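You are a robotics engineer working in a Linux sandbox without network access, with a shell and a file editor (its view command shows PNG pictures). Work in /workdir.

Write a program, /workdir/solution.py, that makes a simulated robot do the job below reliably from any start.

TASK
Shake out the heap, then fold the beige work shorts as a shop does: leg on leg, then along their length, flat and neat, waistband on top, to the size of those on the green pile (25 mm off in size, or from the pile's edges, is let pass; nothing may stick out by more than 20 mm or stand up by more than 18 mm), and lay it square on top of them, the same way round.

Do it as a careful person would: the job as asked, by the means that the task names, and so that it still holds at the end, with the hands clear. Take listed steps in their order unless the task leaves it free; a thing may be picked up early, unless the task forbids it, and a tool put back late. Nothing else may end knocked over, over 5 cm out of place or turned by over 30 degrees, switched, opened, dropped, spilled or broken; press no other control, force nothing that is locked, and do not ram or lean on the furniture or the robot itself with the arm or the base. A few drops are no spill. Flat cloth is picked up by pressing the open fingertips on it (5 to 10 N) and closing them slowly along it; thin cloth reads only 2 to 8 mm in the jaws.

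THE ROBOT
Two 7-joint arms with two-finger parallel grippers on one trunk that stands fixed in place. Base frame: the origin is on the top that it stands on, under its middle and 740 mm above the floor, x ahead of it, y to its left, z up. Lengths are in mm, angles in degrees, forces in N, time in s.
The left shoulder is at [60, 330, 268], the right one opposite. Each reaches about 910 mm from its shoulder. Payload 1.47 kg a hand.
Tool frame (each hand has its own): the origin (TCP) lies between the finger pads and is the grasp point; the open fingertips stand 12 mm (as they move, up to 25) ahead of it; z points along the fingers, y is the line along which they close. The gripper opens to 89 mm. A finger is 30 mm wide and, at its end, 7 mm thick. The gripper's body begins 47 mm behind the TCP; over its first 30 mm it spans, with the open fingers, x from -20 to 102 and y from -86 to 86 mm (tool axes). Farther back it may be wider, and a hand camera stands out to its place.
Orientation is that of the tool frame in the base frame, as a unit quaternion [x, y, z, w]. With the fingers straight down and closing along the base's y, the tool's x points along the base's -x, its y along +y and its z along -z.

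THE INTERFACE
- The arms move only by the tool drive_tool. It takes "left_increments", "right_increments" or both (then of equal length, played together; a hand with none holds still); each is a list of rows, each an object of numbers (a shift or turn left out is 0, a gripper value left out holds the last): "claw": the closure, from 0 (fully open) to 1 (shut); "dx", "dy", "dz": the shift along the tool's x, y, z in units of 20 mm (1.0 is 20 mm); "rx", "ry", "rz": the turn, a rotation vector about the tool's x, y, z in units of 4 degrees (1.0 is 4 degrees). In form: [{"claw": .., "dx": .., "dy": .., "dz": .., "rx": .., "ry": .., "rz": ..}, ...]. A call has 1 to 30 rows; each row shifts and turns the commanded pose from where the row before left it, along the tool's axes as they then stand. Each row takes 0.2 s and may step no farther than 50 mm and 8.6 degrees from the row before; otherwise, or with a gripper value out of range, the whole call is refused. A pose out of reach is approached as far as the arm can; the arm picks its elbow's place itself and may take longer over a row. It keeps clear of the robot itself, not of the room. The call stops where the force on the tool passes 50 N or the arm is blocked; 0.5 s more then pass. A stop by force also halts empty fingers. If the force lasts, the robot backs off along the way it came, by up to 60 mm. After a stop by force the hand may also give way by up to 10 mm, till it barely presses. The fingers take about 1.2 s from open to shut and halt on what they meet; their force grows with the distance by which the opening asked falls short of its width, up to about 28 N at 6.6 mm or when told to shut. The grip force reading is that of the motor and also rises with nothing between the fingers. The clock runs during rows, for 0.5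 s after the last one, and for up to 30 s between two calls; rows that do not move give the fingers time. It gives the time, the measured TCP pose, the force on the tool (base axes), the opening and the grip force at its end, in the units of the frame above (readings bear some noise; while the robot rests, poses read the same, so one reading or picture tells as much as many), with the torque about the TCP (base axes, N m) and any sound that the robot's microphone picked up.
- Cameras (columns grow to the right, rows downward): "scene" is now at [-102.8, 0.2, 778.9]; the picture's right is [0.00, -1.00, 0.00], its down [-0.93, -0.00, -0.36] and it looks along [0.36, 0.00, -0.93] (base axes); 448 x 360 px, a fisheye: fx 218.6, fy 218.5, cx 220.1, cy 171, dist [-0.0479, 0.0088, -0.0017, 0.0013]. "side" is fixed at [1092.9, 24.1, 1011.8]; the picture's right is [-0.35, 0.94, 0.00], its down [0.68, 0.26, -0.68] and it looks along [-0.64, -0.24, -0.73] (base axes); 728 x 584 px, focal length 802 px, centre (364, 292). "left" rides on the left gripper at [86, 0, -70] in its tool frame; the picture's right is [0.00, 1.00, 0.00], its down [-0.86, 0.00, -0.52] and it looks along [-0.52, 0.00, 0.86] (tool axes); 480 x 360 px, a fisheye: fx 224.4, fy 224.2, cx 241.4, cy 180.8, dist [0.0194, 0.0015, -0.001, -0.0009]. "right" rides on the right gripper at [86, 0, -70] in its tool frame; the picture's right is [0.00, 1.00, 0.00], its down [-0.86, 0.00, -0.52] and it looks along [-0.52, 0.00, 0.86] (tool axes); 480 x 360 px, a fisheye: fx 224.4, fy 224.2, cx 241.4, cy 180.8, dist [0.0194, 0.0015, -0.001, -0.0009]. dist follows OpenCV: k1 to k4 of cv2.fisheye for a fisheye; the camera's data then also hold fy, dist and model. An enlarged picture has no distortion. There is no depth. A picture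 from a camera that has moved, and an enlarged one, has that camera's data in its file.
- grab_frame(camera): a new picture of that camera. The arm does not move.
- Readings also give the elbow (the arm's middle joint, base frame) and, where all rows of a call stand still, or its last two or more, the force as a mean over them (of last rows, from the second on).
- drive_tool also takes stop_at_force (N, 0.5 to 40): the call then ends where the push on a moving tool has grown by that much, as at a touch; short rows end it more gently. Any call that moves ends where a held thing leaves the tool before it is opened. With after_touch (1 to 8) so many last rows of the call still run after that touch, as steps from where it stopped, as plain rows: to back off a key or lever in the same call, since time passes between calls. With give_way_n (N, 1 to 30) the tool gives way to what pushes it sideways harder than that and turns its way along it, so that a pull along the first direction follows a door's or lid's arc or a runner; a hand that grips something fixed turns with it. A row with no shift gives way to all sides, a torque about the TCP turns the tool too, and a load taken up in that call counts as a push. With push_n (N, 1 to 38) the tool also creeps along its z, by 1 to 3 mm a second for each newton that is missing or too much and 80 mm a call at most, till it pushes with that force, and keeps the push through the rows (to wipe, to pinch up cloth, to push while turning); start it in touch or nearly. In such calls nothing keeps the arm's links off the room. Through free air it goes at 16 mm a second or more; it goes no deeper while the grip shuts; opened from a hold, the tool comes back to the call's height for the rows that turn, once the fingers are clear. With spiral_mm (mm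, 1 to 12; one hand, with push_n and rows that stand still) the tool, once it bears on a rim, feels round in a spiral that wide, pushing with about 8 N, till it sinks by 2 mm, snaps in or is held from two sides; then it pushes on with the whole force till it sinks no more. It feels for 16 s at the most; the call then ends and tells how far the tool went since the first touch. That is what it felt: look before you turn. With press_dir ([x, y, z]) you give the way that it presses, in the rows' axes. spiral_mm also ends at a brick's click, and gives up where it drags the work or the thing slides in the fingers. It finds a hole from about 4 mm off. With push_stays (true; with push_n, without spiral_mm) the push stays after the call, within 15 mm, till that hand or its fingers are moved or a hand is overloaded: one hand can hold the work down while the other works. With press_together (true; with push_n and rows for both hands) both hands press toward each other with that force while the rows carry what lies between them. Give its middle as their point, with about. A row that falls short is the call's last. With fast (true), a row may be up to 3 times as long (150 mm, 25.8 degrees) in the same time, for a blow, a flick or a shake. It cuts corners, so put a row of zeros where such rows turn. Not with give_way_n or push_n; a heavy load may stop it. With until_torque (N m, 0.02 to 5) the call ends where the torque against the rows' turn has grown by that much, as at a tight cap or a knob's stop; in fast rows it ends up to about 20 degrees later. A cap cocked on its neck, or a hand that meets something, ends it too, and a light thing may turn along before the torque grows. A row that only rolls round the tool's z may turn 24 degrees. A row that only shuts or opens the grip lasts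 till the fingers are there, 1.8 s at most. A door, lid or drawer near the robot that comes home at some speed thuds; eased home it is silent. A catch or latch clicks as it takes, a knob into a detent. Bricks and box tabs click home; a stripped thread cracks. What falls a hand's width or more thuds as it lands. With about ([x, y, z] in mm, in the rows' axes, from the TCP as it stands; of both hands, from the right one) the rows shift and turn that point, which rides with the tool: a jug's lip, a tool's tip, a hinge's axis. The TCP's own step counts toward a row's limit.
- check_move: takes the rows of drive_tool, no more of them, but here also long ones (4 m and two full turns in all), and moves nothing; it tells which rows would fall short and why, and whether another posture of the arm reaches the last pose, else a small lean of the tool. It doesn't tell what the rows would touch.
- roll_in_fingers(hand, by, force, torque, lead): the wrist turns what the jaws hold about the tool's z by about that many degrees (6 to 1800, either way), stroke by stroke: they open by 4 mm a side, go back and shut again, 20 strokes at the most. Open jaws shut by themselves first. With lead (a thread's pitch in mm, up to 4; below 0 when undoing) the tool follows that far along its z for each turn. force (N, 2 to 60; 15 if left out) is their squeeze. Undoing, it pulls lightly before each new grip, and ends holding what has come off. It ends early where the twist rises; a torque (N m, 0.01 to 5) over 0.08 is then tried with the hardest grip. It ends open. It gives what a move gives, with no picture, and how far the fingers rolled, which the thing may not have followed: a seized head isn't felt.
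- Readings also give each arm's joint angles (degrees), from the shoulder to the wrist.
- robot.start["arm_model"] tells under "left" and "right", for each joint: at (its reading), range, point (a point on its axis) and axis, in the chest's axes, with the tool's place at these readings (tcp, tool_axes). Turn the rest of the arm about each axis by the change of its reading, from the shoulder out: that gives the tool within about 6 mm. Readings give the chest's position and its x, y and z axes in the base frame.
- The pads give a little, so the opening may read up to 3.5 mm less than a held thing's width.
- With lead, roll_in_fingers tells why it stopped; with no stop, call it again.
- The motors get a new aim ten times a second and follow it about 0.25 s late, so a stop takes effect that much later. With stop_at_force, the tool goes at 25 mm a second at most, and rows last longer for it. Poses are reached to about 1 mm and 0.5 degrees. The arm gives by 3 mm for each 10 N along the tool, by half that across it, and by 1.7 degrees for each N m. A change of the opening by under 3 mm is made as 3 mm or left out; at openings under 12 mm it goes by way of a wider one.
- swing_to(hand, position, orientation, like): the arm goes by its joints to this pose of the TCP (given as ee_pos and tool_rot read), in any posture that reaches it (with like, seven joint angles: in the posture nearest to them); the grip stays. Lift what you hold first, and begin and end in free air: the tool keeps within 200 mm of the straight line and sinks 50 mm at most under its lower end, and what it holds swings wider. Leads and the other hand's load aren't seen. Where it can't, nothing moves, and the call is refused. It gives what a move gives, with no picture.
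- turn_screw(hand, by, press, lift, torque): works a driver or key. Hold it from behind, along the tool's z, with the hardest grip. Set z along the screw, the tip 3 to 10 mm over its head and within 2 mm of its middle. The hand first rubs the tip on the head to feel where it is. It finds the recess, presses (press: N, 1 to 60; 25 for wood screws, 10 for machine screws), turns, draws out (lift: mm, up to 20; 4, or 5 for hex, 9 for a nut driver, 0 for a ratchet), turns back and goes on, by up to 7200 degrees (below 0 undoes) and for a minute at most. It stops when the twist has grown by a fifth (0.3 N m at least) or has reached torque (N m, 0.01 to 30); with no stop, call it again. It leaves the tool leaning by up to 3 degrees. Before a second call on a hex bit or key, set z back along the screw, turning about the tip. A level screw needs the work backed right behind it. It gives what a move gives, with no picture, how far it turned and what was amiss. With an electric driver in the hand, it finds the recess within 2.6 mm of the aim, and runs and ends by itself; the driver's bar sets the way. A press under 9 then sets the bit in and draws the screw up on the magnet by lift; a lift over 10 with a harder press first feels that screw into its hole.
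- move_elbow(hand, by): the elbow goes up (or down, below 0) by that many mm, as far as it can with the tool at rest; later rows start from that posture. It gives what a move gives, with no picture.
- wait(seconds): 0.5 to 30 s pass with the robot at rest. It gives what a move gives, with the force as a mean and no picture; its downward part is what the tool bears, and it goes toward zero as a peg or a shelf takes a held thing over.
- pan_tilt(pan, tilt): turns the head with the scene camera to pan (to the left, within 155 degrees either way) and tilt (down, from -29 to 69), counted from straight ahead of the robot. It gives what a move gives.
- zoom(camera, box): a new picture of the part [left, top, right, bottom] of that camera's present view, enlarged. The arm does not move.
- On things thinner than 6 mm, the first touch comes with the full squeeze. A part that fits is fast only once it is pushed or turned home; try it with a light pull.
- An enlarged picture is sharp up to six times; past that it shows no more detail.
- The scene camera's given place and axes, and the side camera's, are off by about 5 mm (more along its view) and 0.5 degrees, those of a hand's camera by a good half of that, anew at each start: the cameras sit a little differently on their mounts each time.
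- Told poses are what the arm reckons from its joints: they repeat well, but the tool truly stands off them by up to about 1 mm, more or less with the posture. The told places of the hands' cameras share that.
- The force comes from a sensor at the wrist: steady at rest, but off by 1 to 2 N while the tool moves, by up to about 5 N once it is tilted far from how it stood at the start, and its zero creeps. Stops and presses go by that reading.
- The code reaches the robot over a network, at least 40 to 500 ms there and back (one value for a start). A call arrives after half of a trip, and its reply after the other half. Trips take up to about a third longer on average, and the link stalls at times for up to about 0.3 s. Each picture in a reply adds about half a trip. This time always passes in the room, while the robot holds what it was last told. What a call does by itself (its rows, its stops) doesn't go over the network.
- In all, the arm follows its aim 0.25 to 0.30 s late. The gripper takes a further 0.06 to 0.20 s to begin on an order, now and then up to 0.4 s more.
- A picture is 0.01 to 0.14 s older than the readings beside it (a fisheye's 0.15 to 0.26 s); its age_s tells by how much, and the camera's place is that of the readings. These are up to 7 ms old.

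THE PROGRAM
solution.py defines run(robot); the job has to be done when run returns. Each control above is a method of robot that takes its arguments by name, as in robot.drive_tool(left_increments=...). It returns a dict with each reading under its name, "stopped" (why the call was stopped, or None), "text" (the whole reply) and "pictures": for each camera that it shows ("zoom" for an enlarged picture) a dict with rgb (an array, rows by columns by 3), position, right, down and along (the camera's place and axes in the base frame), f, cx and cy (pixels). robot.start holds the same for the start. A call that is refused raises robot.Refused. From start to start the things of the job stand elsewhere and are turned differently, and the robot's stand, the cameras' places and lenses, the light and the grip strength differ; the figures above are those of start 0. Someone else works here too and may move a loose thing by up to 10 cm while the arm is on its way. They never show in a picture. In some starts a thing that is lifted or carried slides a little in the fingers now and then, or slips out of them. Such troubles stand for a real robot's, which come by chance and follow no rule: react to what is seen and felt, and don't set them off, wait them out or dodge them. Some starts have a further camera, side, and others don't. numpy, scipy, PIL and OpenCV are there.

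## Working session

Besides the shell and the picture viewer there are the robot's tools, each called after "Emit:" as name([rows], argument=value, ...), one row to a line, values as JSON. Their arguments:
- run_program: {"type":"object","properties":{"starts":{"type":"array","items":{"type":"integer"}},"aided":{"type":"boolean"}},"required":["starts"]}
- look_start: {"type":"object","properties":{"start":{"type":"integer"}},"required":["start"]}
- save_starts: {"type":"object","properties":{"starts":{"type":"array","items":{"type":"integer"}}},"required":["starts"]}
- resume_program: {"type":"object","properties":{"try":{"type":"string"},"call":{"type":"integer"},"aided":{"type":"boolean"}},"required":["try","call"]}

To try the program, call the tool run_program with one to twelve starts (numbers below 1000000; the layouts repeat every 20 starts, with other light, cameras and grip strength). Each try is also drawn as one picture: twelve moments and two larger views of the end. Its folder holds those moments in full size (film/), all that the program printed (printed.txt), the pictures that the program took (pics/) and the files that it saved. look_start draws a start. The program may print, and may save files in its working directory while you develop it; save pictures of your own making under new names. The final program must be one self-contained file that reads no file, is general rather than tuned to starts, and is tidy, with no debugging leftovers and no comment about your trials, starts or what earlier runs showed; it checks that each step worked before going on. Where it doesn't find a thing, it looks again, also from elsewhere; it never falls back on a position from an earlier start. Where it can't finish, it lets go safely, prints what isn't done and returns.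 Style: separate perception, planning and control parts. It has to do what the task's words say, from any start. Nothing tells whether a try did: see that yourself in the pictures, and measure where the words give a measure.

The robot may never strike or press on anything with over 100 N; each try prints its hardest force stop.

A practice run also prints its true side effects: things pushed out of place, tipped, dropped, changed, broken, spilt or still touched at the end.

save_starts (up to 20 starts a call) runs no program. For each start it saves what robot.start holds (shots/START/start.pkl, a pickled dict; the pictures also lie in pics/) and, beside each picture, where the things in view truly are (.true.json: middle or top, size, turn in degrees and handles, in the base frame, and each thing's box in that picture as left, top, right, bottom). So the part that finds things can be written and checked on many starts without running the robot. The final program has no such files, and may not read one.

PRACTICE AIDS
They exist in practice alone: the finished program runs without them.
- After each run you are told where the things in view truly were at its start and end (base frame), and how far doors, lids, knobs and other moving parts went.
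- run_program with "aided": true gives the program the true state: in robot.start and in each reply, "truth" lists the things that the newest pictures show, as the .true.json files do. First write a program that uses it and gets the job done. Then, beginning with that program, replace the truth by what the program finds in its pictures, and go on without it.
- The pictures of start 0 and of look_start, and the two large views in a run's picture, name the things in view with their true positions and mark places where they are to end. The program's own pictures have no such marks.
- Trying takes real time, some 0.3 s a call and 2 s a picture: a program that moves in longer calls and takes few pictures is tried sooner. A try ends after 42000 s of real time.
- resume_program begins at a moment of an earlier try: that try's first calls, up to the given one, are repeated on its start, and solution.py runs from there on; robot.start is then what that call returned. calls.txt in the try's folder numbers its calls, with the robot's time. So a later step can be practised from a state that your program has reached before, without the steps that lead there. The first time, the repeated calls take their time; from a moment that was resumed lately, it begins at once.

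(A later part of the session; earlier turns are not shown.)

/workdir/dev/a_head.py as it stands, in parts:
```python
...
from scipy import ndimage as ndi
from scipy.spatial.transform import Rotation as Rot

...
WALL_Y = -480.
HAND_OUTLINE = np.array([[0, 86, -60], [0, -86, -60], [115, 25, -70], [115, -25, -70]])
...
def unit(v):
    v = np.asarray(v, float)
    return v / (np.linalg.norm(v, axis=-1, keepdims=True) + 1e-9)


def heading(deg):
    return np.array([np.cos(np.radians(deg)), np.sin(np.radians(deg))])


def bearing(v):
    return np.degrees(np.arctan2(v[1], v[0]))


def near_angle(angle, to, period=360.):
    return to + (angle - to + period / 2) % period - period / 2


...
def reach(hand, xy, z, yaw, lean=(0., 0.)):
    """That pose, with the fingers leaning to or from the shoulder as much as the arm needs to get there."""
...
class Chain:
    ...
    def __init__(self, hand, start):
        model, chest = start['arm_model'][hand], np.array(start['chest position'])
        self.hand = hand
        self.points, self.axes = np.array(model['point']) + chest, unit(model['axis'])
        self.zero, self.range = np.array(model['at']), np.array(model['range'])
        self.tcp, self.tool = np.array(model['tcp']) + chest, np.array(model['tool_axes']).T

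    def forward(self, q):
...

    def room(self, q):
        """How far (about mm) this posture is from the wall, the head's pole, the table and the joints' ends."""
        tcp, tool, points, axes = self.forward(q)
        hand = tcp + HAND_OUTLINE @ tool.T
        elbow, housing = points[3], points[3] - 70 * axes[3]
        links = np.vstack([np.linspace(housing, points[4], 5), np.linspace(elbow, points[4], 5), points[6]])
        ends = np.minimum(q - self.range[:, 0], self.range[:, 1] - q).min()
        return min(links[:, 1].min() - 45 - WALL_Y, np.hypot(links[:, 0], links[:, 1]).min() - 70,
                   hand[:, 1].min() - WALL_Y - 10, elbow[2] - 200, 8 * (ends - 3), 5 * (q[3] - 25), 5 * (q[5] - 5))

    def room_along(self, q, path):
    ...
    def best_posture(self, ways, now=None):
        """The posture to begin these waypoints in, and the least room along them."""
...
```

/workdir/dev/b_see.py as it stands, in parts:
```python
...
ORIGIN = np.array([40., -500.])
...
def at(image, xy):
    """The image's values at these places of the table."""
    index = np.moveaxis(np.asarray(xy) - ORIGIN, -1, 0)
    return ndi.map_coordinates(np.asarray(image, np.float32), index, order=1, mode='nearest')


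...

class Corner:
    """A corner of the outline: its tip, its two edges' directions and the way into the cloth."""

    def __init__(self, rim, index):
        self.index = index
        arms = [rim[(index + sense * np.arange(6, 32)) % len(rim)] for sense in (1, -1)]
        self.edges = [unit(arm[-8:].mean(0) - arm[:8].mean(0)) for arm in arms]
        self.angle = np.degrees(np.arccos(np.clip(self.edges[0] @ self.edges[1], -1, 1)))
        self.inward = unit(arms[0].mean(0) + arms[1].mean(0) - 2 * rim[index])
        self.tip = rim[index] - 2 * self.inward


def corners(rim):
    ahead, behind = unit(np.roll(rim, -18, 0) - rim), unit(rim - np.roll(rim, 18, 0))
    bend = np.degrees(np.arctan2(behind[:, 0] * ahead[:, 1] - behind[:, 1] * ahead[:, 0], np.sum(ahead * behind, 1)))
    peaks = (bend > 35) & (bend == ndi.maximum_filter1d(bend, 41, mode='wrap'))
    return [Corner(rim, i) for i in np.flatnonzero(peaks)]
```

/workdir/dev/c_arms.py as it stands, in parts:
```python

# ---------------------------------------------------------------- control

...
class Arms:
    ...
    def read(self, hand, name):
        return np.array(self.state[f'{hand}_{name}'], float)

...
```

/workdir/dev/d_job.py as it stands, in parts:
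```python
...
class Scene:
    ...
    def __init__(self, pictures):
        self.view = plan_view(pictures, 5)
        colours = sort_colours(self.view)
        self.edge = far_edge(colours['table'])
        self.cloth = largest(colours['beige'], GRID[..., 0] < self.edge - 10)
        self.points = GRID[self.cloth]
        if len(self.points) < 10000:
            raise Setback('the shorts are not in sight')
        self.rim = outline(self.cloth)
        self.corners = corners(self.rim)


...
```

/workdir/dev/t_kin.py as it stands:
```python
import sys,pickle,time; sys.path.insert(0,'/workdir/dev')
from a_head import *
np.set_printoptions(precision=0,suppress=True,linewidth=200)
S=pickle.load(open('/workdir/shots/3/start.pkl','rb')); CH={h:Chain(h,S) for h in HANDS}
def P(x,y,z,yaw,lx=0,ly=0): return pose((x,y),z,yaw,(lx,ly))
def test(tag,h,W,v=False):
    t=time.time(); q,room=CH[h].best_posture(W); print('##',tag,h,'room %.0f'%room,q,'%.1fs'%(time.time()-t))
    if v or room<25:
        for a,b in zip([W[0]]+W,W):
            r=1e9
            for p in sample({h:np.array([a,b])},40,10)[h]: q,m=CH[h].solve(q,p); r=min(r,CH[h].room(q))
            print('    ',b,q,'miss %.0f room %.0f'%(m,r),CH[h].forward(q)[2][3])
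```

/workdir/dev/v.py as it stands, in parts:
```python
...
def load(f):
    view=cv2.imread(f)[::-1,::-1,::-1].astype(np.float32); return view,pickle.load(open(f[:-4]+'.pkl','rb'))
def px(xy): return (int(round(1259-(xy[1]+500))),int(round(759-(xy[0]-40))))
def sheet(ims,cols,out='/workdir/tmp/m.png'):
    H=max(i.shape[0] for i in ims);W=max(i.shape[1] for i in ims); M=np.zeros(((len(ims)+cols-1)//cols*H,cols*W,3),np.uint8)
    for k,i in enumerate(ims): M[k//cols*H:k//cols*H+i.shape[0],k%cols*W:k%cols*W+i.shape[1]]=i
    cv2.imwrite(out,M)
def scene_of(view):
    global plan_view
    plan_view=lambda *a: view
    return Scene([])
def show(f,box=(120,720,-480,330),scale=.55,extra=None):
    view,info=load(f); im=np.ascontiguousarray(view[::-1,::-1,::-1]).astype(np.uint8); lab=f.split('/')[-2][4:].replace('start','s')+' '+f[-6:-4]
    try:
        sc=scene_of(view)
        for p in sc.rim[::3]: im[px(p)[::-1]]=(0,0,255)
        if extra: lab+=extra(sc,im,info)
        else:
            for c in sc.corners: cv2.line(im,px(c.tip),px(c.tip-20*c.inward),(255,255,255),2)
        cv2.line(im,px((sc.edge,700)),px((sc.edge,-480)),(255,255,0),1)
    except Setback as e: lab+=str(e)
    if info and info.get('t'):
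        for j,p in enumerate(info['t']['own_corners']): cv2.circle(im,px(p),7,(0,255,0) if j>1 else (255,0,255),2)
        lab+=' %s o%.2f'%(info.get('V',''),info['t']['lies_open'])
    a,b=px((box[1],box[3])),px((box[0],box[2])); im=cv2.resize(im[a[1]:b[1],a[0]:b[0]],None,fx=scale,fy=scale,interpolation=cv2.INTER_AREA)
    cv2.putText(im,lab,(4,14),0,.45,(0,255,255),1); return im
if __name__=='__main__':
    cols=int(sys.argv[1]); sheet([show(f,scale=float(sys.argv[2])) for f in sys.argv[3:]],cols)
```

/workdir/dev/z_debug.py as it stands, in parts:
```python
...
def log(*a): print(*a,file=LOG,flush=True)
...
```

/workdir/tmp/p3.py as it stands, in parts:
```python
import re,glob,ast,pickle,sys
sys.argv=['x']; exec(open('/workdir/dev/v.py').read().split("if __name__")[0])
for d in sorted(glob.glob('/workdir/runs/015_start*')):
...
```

View /workdir/tmp/m.png

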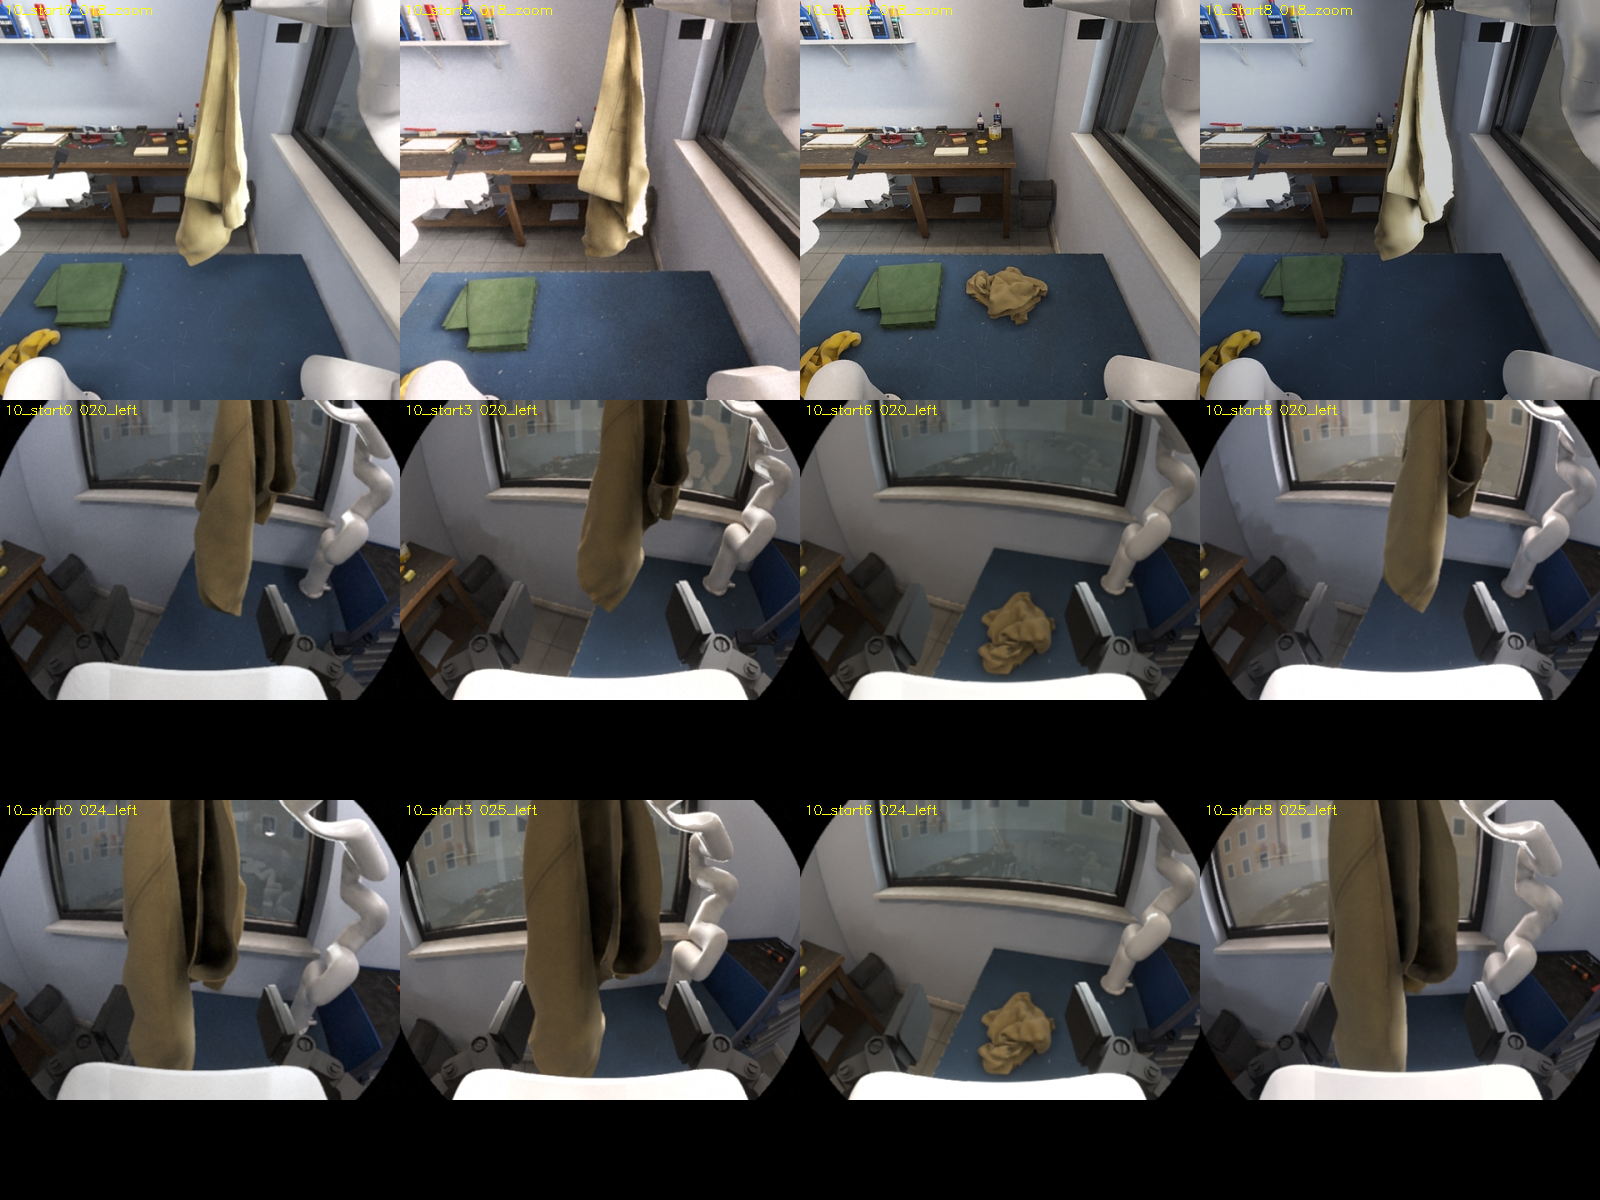

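```bash
cd /workdir; sed -i "s/top (\\\\d+)/top (-?\\\\d+)/" tmp/p3.py; python3 tmp/p3.py 2>/dev/null; python3 dev/v.py 4 .45 $(ls runs/015_start*/view02.png) 
```

```text
_start0 1 left V 1 j 3 yaw 0 A [-55, 7, -366] hemB [58, -97, -456] hemA [-38, 12, -666] -> rim dist 13 A z 1.0 [ -96. -323.] open 0.27
_start0 2 left V 2 j 2 yaw -90 A [-42, 68, -338] hemB [-45, -66, -470] hemA [35, -95, -656] -> rim dist 128 A z 2.0 [ -20. -266.] open 0.48
start11 1 left V 3 j 3 yaw 0 A [-50, 23, -366] hemB [9, -112, -464] hemA [-4, 66, -671] -> rim dist -1 A z 0 [0 0] open 0.48
start12 1 left V 2 j 3 yaw -90 A [56, -96, -349] hemB [61, 64, -476] hemA [-26, -90, -669] -> rim dist 89 A z 35.0 [   0. -326.] open 0.32
start12 2 left V 3 j 3 yaw 0 A [-55, 31, -358] hemB [53, -97, -448] hemA [-46, 40, -668] -> rim dist 764 A z -723.0 [-258. -206.] open 0.32
start17 1 left V 0 j 3 yaw 0 A [-52, 14, -368] hemB [63, -104, -456] hemA [-44, 5, -666] -> rim dist 13 A z 18.0 [ -76. -340.] open 0.28
start17 2 left V 1 j 3 yaw 0 A [-32, 44, -371] hemB [-15, -66, -458] hemA [-16, 30, -669] -> rim dist 9 A z 7.0 [ -72. -355.] open 0.29
_start4 1 right V 0 j 3 yaw 0 A [104, -31, -348] hemB [1, 106, -478] hemA [77, -24, -672] -> rim dist 50 A z 4.0 [ 62. 302.] open 0.32
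_start5 1 left V 0 j 3 yaw 0 A [-48, 22, -365] hemB [25, -107, -457] hemA [-8, 61, -666] -> rim dist 25 A z 12.0 [ -48. -319.] open 0.29
_start5 2 left V 1 j 3 yaw 0 A [-12, 75, -372] hemB [-63, -38, -489] hemA [5, 71, -688] -> rim dist 16 A z 1.0 [-100. -316.] open 0.3
_start7 1 right V 3 j 3 yaw 0 A [50, -70, -376] hemB [49, 99, -477] hemA [13, -21, -687] -> rim dist 6 A z 1.0 [327.  87.] open 0.4
_start7 2 left V 0 j 3 yaw 0 A [127, -27, -332] hemB [25, 50, -465] hemA [39, -35, -660] -> rim dist 6 A z 7.0 [ 103. -294.] open 0.34
_start7 3 left V 1 j 2 yaw 0 A [64, 90, -353] hemB [-15, -19, -486] hemA [41, -82, -682] -> rim dist 78 A z 4.0 [  53. -340.] open 0.36
_start9 1 left V 2 j 3 yaw -90 A [45, 54, -369] hemB [-82, -57, -456] hemA [27, 25, -670] -> rim dist 61 A z 1.0 [ -44. -228.] open 0.37
_start9 2 left V 3 j 3 yaw 0 A [-38, 26, -348] hemB [-8, -84, -465] hemA [-37, -3, -660] -> rim dist -1 A z 0 [0 0] open 0.37
```

View /workdir/tmp/m.png

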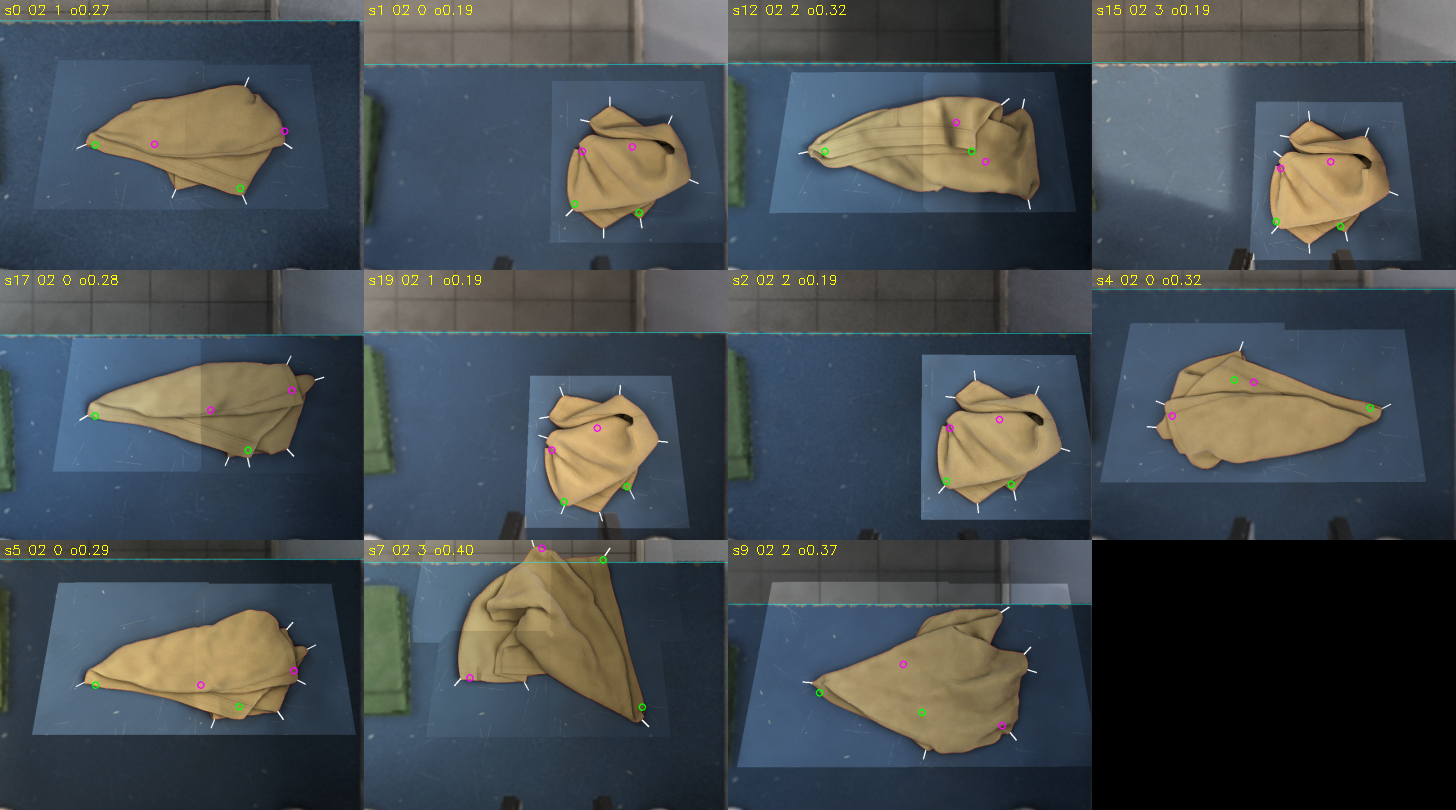

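```bash
cd /workdir; cat > tmp/p4.py <<'E'
import sys
args=sys.argv[1:]; exec(open('/workdir/dev/v.py').read().split("if __name__")[0])
ims=[]
for f in args:
    view,info=load(f)
    try: sc=scene_of(view)
    except Setback: continue
    if not info['t']: continue
    own=np.array(info['t']['own_corners'])
    for c in sc.corners:
        d=np.linalg.norm(own[:,:2]-c.tip,axis=1); j=d.argmin()
        if d[j]>25: continue
        u=c.inward; v=np.array([-u[1],u[0]]); a,b=np.meshgrid(np.arange(-10,100,.55),np.arange(-55,55,.55),indexing='ij')
        xy=c.tip+a[...,None]*u+b[...,None]*v
        im=np.stack([at(view[...,k],xy) for k in (2,1,0)],-1); im=np.clip((im/np.median(im[60:140,70:130,1])*150-150)*1.8+150,0,255).astype(np.uint8).copy()
        cv2.putText(im,'%s %s j%d d%.0f a%.0f'%(f.split('/')[1][9:],f[-5],j,d[j],c.angle),(2,12),0,.4,(0,255,255),1); ims.append(im)
print(len(ims)); sheet(ims[:40],8)
E
python3 tmp/p4.py runs/014_start{0,2,4,7}/view01.png runs/015_start{0,17,4,5,7,9,12}/view0[234].png 2>&1 | tail -3
```

```text
37
```

View /workdir/tmp/m.png

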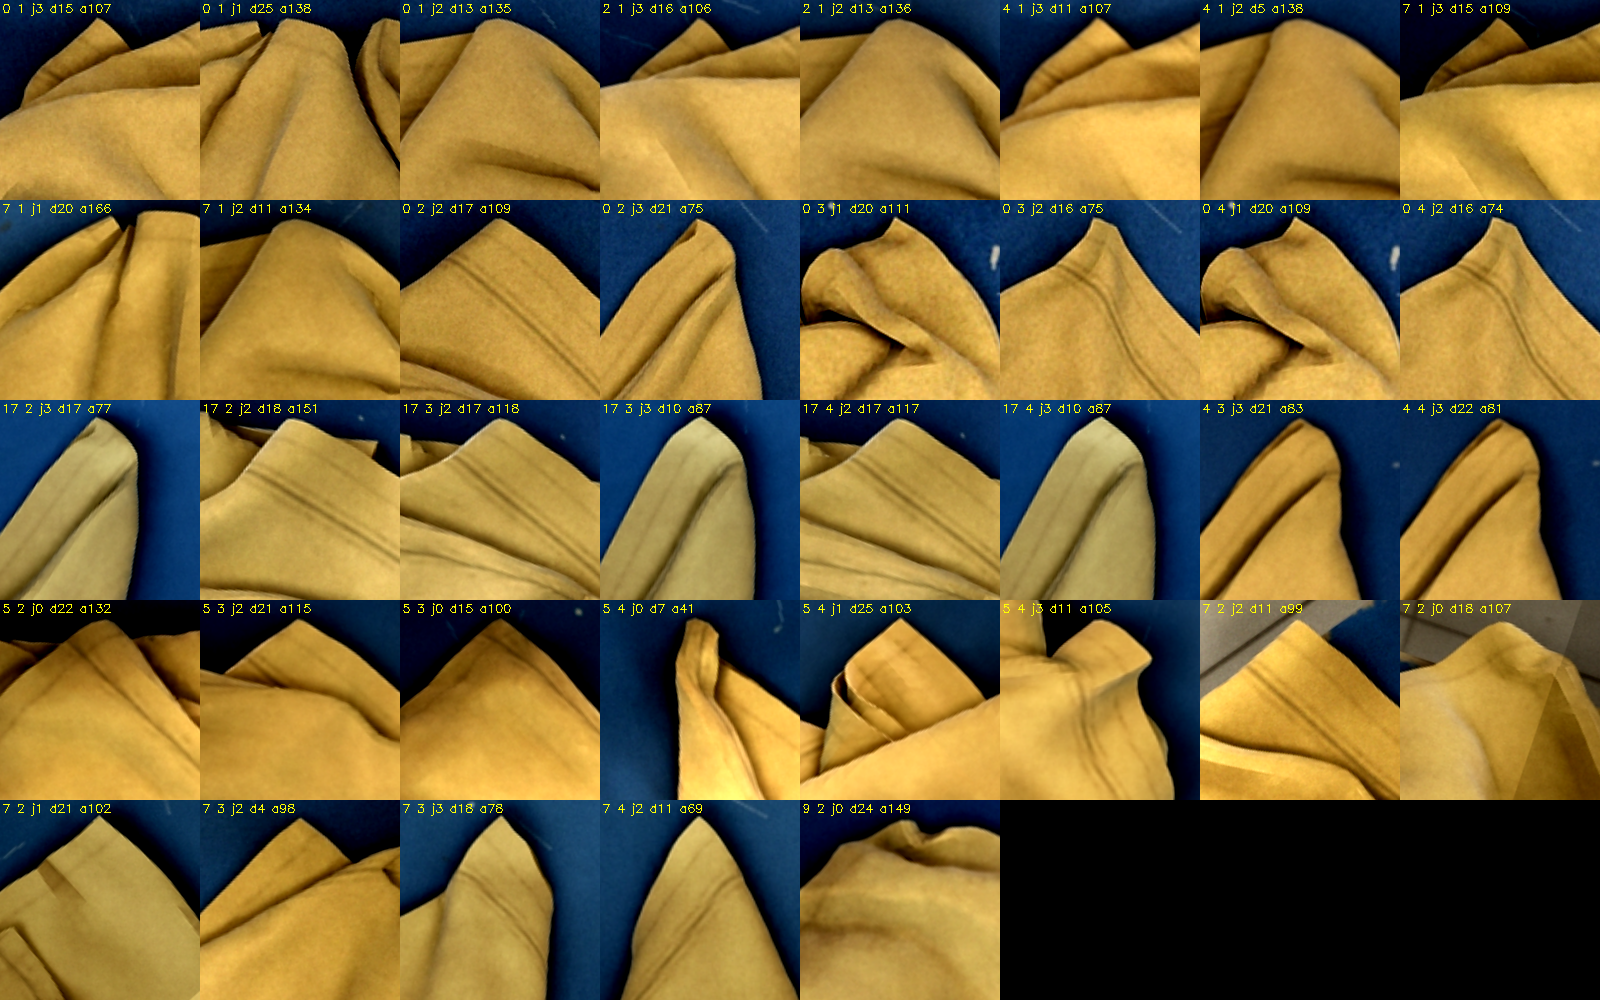

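```bash
cd /workdir; cat > tmp/p5.py <<'E'
import sys,time
args=sys.argv[1:]; exec(open('/workdir/dev/v.py').read().split("if __name__")[0])
def stitch_lines(view,gap):
    light=np.log(view.mean(-1)+8)
    y,x=np.mgrid[-14:15,-14:15].astype(np.float32)
    best,way=np.zeros(light.shape,np.float32),np.zeros(light.shape,np.float32)
    for deg in range(0,180,10):
        d=heading(deg); along,across=y*d[0]+x*d[1],x*d[0]-y*d[1]
        def band(o):
            k=np.exp(-along**2/72-(across-o)**2/(2*.7**2)); return cv2.filter2D(light,-1,k/k.sum())
        lo,a,mid,b,hi=[band(o*gap/2) for o in (-2,-1,0,1,2)]
        r=np.minimum(np.minimum(lo,mid)-a,np.minimum(hi,mid)-b)
        way[r>best]=deg; best=np.maximum(best,r)
    return best,way
ims=[]
for f in args:
    view,info=load(f); sc=scene_of(view)
    lo=(sc.points.min(0)-ORIGIN-10).astype(int).clip(0); hi=(sc.points.max(0)-ORIGIN+10).astype(int)
    sl=np.s_[lo[0]:hi[0],lo[1]:hi[1]]
    t=time.time(); r,w=stitch_lines(view[sl],5.5); r*=sc.cloth[sl]; print(f,time.time()-t,np.percentile(r[sc.cloth[sl]],[50,90,99,99.9])*1000)
    im=(view[sl][...,::-1]*.6).astype(np.uint8); im[...,0]=np.maximum(im[...,0],np.clip(r*8000,0,255)); im[...,1]=np.maximum(im[...,1],np.clip(r*8000,0,255))
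    im=np.ascontiguousarray(im[::-1,::-1]); im=cv2.resize(im,None,fx=.75,fy=.75,interpolation=cv2.INTER_AREA)[:330,:400].copy(); cv2.putText(im,f[9:],(2,12),0,.4,(0,255,255),1); ims.append(im)
sheet(ims,4)
E
python3 tmp/p5.py runs/014_start{0,2,4,7}/view01.png runs/015_start{0,17,4,5,7,12}/view0[23].png 2>&1 | tail -20
```

```text
runs/014_start0/view01.png 0.37482309341430664 [ 0.          1.32699013  6.49694443 27.61979413]
runs/014_start2/view01.png 0.3850061893463135 [ 0.          0.4445076   4.72068787 21.11872578]
runs/014_start4/view01.png 0.3804631233215332 [ 0.          0.52595139  4.7167778  39.81005192]
runs/014_start7/view01.png 0.39261674880981445 [ 0.          0.46443939  5.47332764 36.12401009]
runs/015_start0/view02.png 0.541151762008667 [ 0.          2.56109238  7.95835495 46.89764881]
runs/015_start0/view03.png 0.6217567920684814 [ 0.          3.15380096  9.38487053 34.02127743]
runs/015_start17/view02.png 0.5397748947143555 [ 0.          0.64229965  6.0632515  42.47149658]
runs/015_start17/view03.png 0.5450270175933838 [ 0.          0.86927414  4.64317322 37.85620117]
runs/015_start4/view02.png 0.5527613162994385 [ 0.          0.84686279  3.6991024  30.76164913]
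runs/015_start4/view03.png 0.5721659660339355 [ 0.          0.89454651  3.62436295 21.39971685]
runs/015_start5/view02.png 0.5403571128845215 [ 0.          0.43449402  3.94866943 33.06911087]
runs/015_start5/view03.png 0.5534141063690186 [ 0.          0.5941391   3.4829998  12.58230305]
runs/015_start7/view02.png 0.4709758758544922 [ 0.          0.69236755  5.03657818 30.45375919]
runs/015_start7/view03.png 0.568434476852417 [ 0.          1.19924545  4.78751659 10.62011242]
runs/015_start12/view02.png 0.5374600887298584 [ 0.          0.          7.18379021 35.65354204]
runs/015_start12/view03.png 0.12194037437438965 [0.00000000e+00 1.44958496e-02 5.24797440e+00 1.49008312e+01]
```

View /workdir/tmp/m.png

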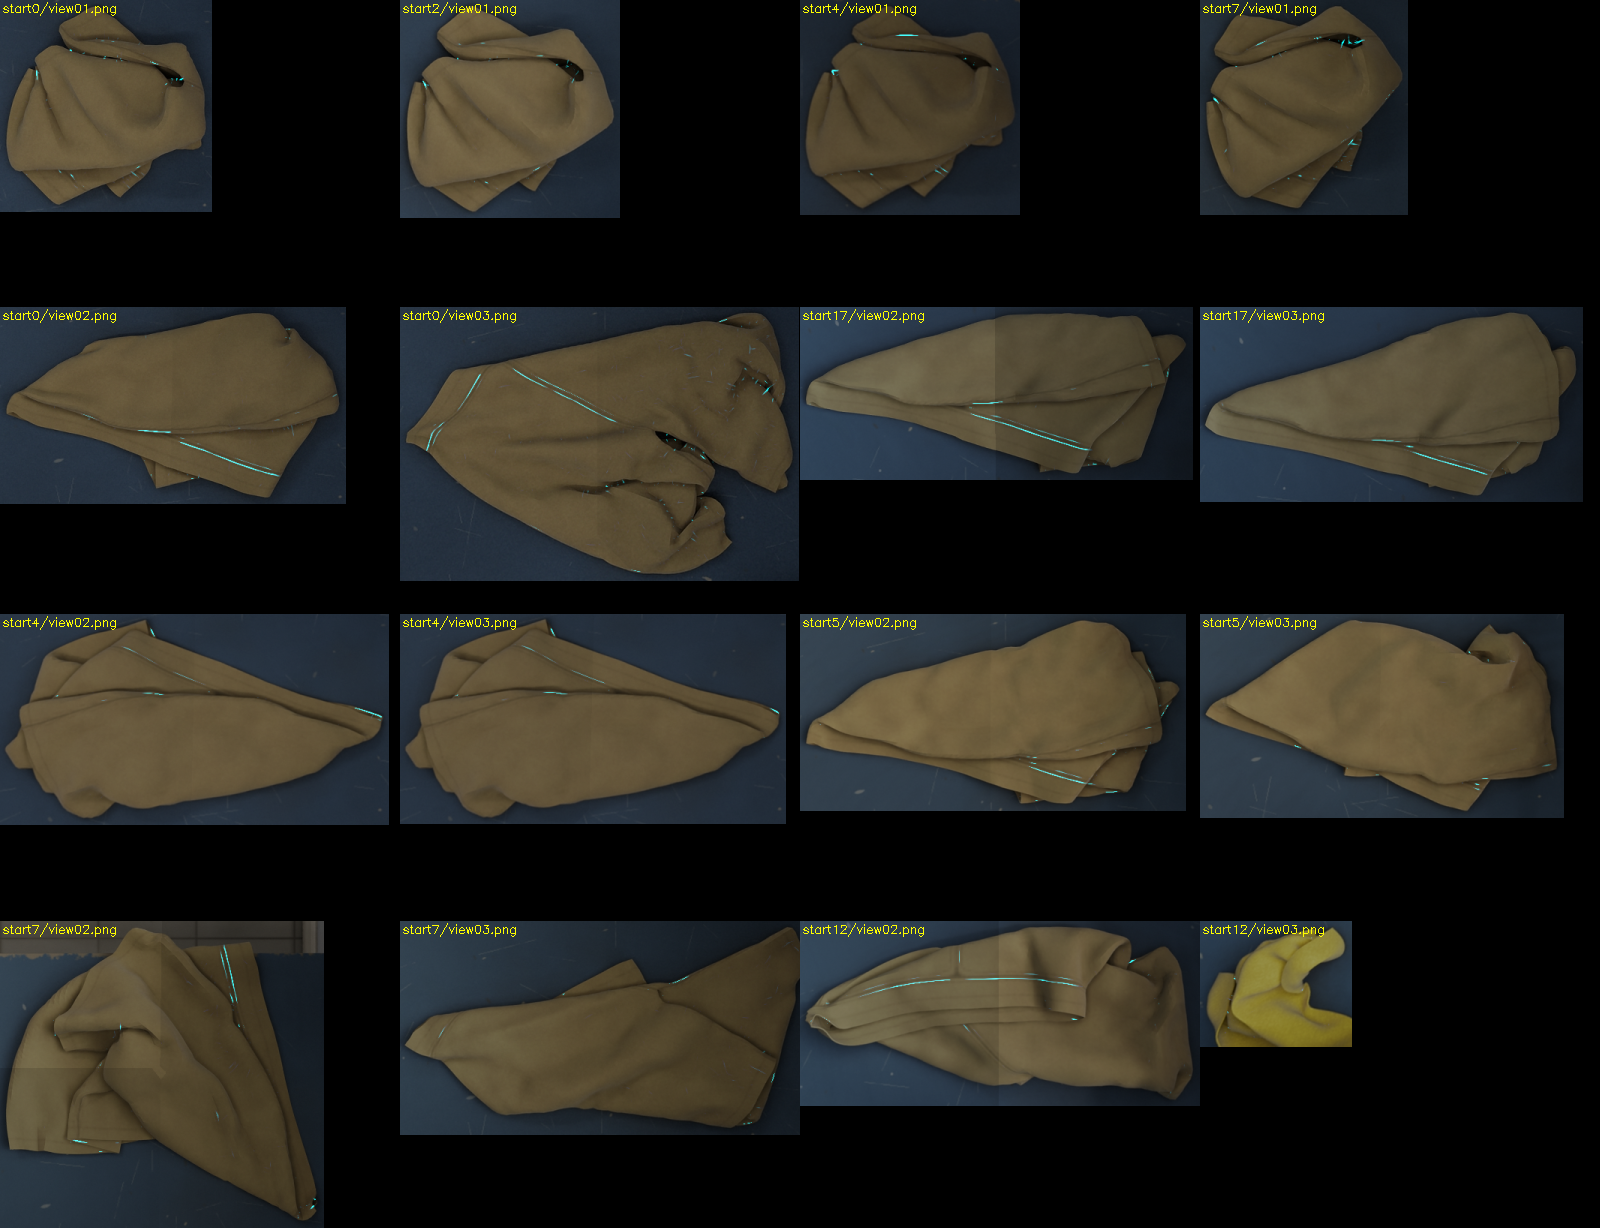

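```bash
cd /workdir; cat > tmp/p6.py <<'E'
import sys
args=sys.argv[1:]; exec(open('/workdir/dev/v.py').read().split("if __name__")[0])
ims=[]
for f in args:
    view,info=load(f); own=np.array(info['t']['own_corners']); c=px(own[3,:2]+[10,50])
    im=view[::-1,::-1,::-1][c[1]-60:c[1]+60,c[0]-100:c[0]+100]; im=cv2.resize(im,None,fx=3.5,fy=3.5,interpolation=cv2.INTER_CUBIC)
    ims.append(np.clip((im-40)*2.2,0,255).astype(np.uint8))
sheet(ims,2)
E
python3 tmp/p6.py runs/014_start{0,7,12,15}/view01.png
```

```text
(no output)
```

View /workdir/tmp/m.png

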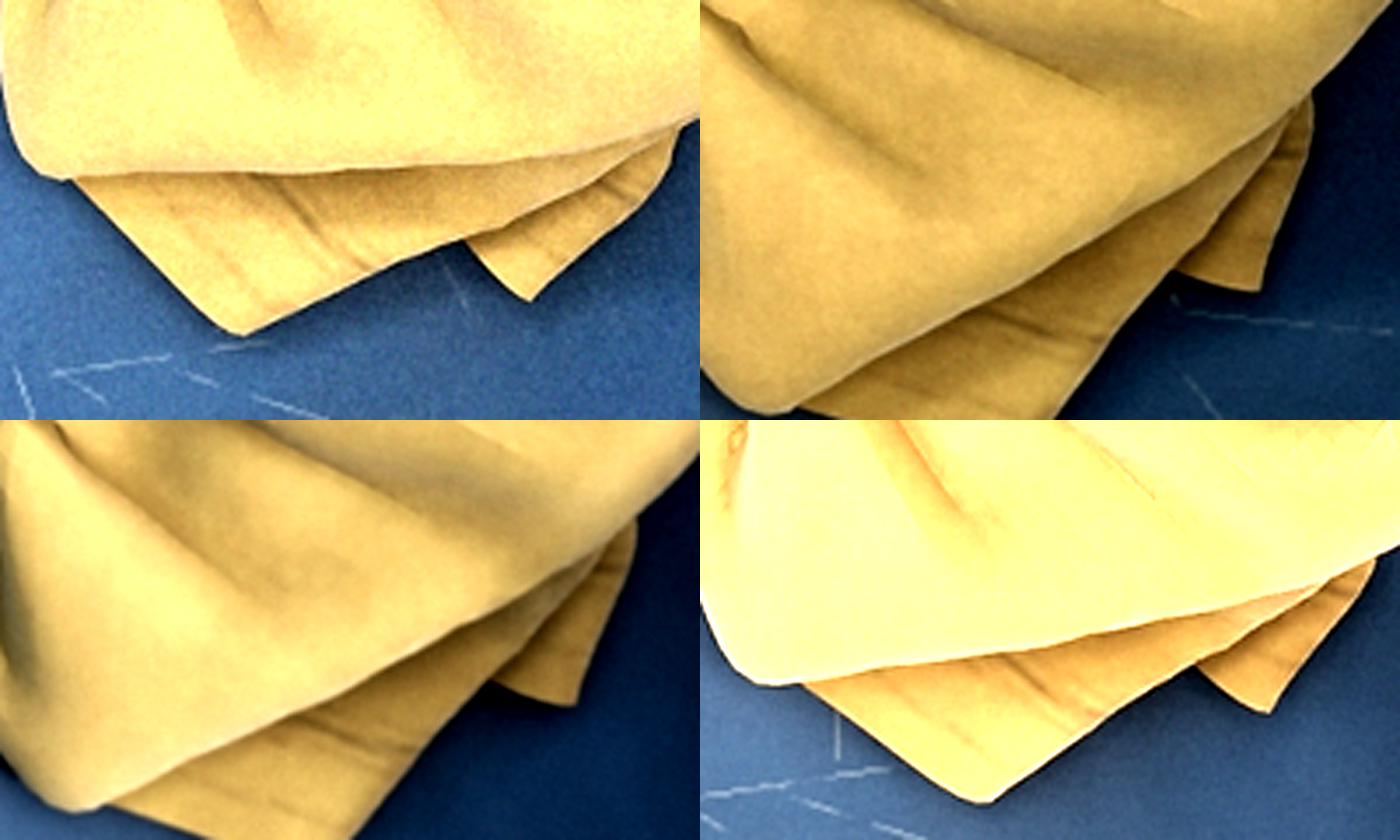

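```bash
cd /workdir; python3 - <<'E'
s=open('dev/b_see.py').read()
i=s.index('class Corner'); j=s.index('# ---------------------------------------------------------------- control') if '# ---------------------------------------------------------------- control' in s else len(s)
s=s[:i]+'''class Corner:
    """A corner of the outline: its tip, the way into the cloth, and whether the waistband ends in it."""

    def __init__(self, rim, index, light):
        near, far = ([rim[(index + sense * np.arange(*span)) % len(rim)] for sense in (1, -1)] for span in ((5, 17), (6, 32)))
        edges = [unit(arm[-4:].mean(0) - arm[:4].mean(0)) for arm in near]
        self.angle = np.degrees(np.arccos(np.clip(edges[0] @ edges[1], -1, 1)))
        self.inward = unit(unit(far[0].mean(0) - rim[index]) + unit(far[1].mean(0) - rim[index]))
        self.tip = rim[index] - 2 * self.inward
        strengths = [self.stitching(light, edge, sense) for edge, sense in zip(edges, (1, -1))]
        self.waist = max(strengths)
        self.band = left_of(self.inward) * (-1 if strengths[0] > strengths[1] else 1)

    def stitching(self, light, edge, sense):
        """How clearly the waistband's double line of stitches runs beside this edge."""
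        along, across = np.meshgrid(np.arange(-6., 44), np.arange(24., 52, .5), indexing='ij')
        best = 0
        for skew in range(-24, 25, 4):
            way = heading(bearing(edge) + skew)
            strip = at(light, self.tip + along[..., None] * way + across[..., None] * sense * left_of(way))
            strip = ndi.gaussian_filter(strip, (4, 1))
            for half in (4, 5, 6):
                outer, first, middle, second, inner = (strip[:, 12 + k * half:44 + k * half] for k in range(-2, 3))
                depth = np.minimum(np.minimum(outer, middle) - first, np.minimum(inner, middle) - second)
                depth = ndi.maximum_filter1d(depth, 3, axis=1)
                best = max(best, np.clip((depth - .004) / .02, 0, 1).sum(0).max())
        return best


def corners(rim, light):
    ahead, behind = unit(np.roll(rim, -18, 0) - rim), unit(rim - np.roll(rim, 18, 0))
    bend = np.degrees(np.arctan2(np.sum(left_of(behind) * ahead, 1), np.sum(ahead * behind, 1)))
    peaks = (bend > 35) & (bend == ndi.maximum_filter1d(bend, 41, mode='wrap'))
    return [Corner(rim, i, light) for i in np.flatnonzero(peaks)]
'''+s[j:]
open('dev/b_see.py','w').write(s)
s=open('dev/a_head.py').read()
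s=s.replace('''def near_angle(''','''def left_of(v):
    return np.stack([-v[..., 1], v[..., 0]], -1)


def near_angle(''')
open('dev/a_head.py','w').write(s)
s=open('dev/d_job.py').read()
s=s.replace("corners(self.rim)","corners(self.rim, np.log(self.view.mean(-1) + 8))")
open('dev/d_job.py','w').write(s)
E
cat > tmp/p7.py <<'E'
import sys
args=sys.argv[1:]; exec(open('/workdir/dev/v.py').read().split("if __name__")[0])
for f in args:
    view,info=load(f)
    try: sc=scene_of(view)
    except Setback: continue
    if not info['t']: continue
    own=np.array(info['t']['own_corners']); o=[]
    for c in sorted(sc.corners,key=lambda c:-c.waist):
        d=np.linalg.norm(own[:,:2]-c.tip,axis=1); j=d.argmin(); lab=('hhAB'[j]+'%.0f'%d[j]) if d[j]<26 else '-'
        if c.waist>2 or lab[0] in 'AB': o.append('%s w%.0f a%.0f'%(lab,c.waist,c.angle))
    print(f[9:],' | '.join(o))
E
python3 tmp/p7.py runs/014_start*/view01.png runs/015_start{0,17,4,5,7,9,12}/view0[234].png 2>&1 | tail -40
```

```text
start0/view01.png - w15 a116 | - w11 a115 | - w11 a116 | B15 w10 a96 | h25 w4 a124 | - w4 a99 | - w2 a94 | A13 w2 a127
start1/view01.png - w14 a120 | B14 w11 a91 | - w6 a118 | A12 w0 a127
start11/view01.png - w18 a113 | B14 w11 a94 | - w9 a114 | h26 w3 a127 | A12 w1 a127
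start12/view01.png - w12 a121 | B16 w12 a94 | - w6 a116 | A10 w0 a127
start15/view01.png - w18 a118 | - w8 a116 | B17 w7 a95 | - w3 a101 | A11 w0 a121
start17/view01.png - w17 a117 | B18 w10 a92 | - w10 a117 | - w4 a118 | h23 w2 a123 | A13 w0 a121
start19/view01.png - w12 a113 | B10 w8 a90 | - w6 a115 | - w2 a103 | A7 w0 a124
start2/view01.png - w15 a124 | - w7 a117 | B16 w3 a92 | A13 w1 a124
start4/view01.png - w19 a115 | B11 w10 a99 | - w4 a97 | - w4 a114 | - w2 a119 | - w2 a127 | A5 w1 a133
start5/view01.png - w21 a114 | - w14 a113 | B13 w11 a98 | - w9 a113 | - w7 a94 | - w5 a119 | - w2 a134 | A11 w1 a131
start7/view01.png - w17 a120 | B15 w12 a90 | - w10 a118 | - w5 a116 | - w3 a97 | A11 w1 a131
start9/view01.png - w15 a119 | B16 w12 a92 | - w9 a118 | - w5 a116 | - w2 a127 | A10 w1 a125
start0/view02.png A17 w50 a111 | - w4 a104 | - w3 a106 | B21 w2 a90
start0/view03.png - w50 a131 | A16 w28 a76 | - w6 a98 | h20 w6 a101 | - w5 a132
start0/view04.png - w50 a131 | A16 w26 a73 | - w7 a100 | - w4 a125 | - w4 a135 | h20 w3 a97
start17/view02.png - w50 a121 | A18 w50 a119 | - w3 a87 | B17 w1 a95
start17/view03.png A17 w43 a115 | - w5 a135 | h25 w5 a126 | - w4 a94 | B10 w1 a103
start17/view04.png A17 w50 a112 | - w3 a94 | B10 w1 a105
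start4/view02.png - w28 a106 | - w3 a106 | - w3 a117
start4/view03.png - w28 a105 | B21 w0 a103
start4/view04.png - w34 a108 | B22 w1 a101
start5/view02.png - w19 a111 | h22 w4 a110
start5/view03.png - w10 a123 | A21 w9 a115 | - w3 a86 | h15 w2 a104 | B25 w0 a78
start5/view04.png - w28 a136 | - w21 a126 | h25 w10 a102 | - w9 a94 | B11 w3 a119
start7/view02.png A11 w50 a101 | - w4 a116 | h21 w2 a100
start7/view03.png B18 w21 a87 | - w4 a89 | - w3 a123 | A4 w2 a106
start7/view04.png A11 w13 a81 | - w5 a119 | - w4 a124 | - w2 a51
start9/view02.png 
start12/view02.png 
start12/view03.png - w8 a109 | - w3 a120
start12/view04.png - w9 a11 | - w6 a1 | - w3 a55 | - w2 a111
```

```bash
cd /workdir; python3 - <<'E'
s=open('dev/a_head.py').read()
s=s.replace('''    def room(self, q):
        """How far (about mm) this posture is from the wall, the head's pole, the table and the joints' ends."""
        tcp, tool, points, axes = self.forward(q)
        hand = tcp + HAND_OUTLINE @ tool.T
        elbow, housing = points[3], points[3] - 70 * axes[3]
        links = np.vstack([np.linspace(housing, points[4], 5), np.linspace(elbow, points[4], 5), points[6]])
        ends = np.minimum(q - self.range[:, 0], self.range[:, 1] - q).min()
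        return min(links[:, 1].min() - 45 - WALL_Y, np.hypot(links[:, 0], links[:, 1]).min() - 70,
                   hand[:, 1].min() - WALL_Y - 10, elbow[2] - 200, 8 * (ends - 3), 5 * (q[3] - 25), 5 * (q[5] - 5))
''','''    def body(self, q):
        """Points along the arm's links, from the elbow's housing on, and round its hand."""
        tcp, tool, points, axes = self.forward(q)
        elbow, wrist = points[3], points[5]
        links = [np.linspace(elbow - 70 * axes[3], points[4], 5), np.linspace(elbow, points[4], 5), points[6],
                 np.linspace(points[1], elbow, 4), np.linspace(wrist, tcp - 110 * tool[:, 2], 3)]
        return np.vstack(links), tcp + HAND_OUTLINE @ tool.T

    def room(self, q):
        """How far (about mm) this posture is from the wall, the head's pole, the other arm and the joints' ends."""
        links, hand = self.body(q)
        ends = np.minimum(q - self.range[:, 0], self.range[:, 1] - q).min()
        rooms = [links[:, 1].min() - 45 - WALL_Y, np.hypot(links[:11, 0], links[:11, 1]).min() - 70,
                 hand[:, 1].min() - WALL_Y - 10, links[5, 2] - 200, 8 * (ends - 3), 5 * (q[3] - 25), 5 * (q[5] - 5)]
        if self.obstacle is not None:
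            rooms += [cdist(links, self.obstacle).min() - 100, cdist(hand, self.obstacle).min() - 55]
        return min(rooms)
''')
s=s.replace("self.hand = hand\n","self.hand, self.obstacle = hand, None\n")
s=s.replace("from scipy.spatial.transform","from scipy.spatial.distance import cdist\nfrom scipy.spatial.transform")
open('dev/a_head.py','w').write(s)
E
cat > tmp/k1.py <<'E'
exec(open('/workdir/dev/t_kin.py').read())
print(CH['right'].range.T)
L=CH['left']; R=CH['right']
acts={'pinch':[reach('left',(220,-270),z,-70) for z in (150,38)],'pinch2':[reach('left',(240,-230),z,-70) for z in (150,38)],
 'trail':[reach('left',(420,-60),720,0,(25,-25)),reach('left',(500,-280),700,0),reach('left',(280,190),50,0)]}
for p in [P(500,-330,450,0),P(300,-370,800,0,60,0),P(250,-370,950,0,110,0),P(400,-380,900,0,90,0),P(200,-380,1050,0,140,0),P(350,-380,650,0,20,0),P(330,-370,1000,0,110,0)]:
    q,room=R.best_posture([p]); L.obstacle=R.body(q)[0]
    print(p,q,'room %.0f'%room,'elbow',R.forward(q)[2][3],{k:round(L.best_posture(w)[1]) for k,w in acts.items()})
L.obstacle=None; print({k:round(L.best_posture(w)[1]) for k,w in acts.items()}); print(acts['trail'])
E
python3 tmp/k1.py
```

```text
[[-175. -116. -175.   -3. -175.  -95. -175.]
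 [ 175.  118.  175.  181.  175.  178.  175.]]
[ 500. -330.  450.    0.    0.    0.] [-88. -15.  73.  82.  15. 102. -12.] room 54 elbow [ 108. -265.  555.] {'pinch': 48, 'pinch2': 80, 'trail': 24}
[ 300. -370.  800.    0.   60.    0.] [-17. -37.  -4.  72.  16.  88. -13.] room 14 elbow [ -69. -295.  534.] {'pinch': 48, 'pinch2': 80, 'trail': 45}
[ 250. -370.  950.    0.  110.    0.] [-20. -50.  -1.  92.  40.  33. -28.] room 14 elbow [-118. -265.  497.] {'pinch': 48, 'pinch2': 80, 'trail': 45}
[ 400. -380.  900.    0.   90.    0.] [-111.  -42.   14.   77.  104.   89.  -37.] room 4 elbow [ 127. -188.  521.] {'pinch': 45, 'pinch2': 70, 'trail': 45}
[ 200. -380. 1050.    0.  140.    0.] [-24. -41.   3.  78.  87.  12. -69.] room 4 elbow [ -78. -266.  524.] {'pinch': 48, 'pinch2': 80, 'trail': 45}
[ 350. -380.  650.    0.   20.    0.] [-24. -20.   4.  65.   9. 115. -14.] room 4 elbow [  15. -306.  561.] {'pinch': 48, 'pinch2': 80, 'trail': 45}
[ 330. -370. 1000.    0.  110.    0.] [-20. -32.   2.  74.  34.  31. -23.] room 14 elbow [ -44. -291.  544.] {'pinch': 48, 'pinch2': 80, 'trail': 45}
{'pinch': 83, 'pinch2': 98, 'trail': 45}
[array([420., -60., 720.,   0.,  37., -38.]), array([ 500., -280.,  700.,    0.,   53.,  -73.]), array([280., 190.,  50.,   0.,  -3.,   2.])]
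```

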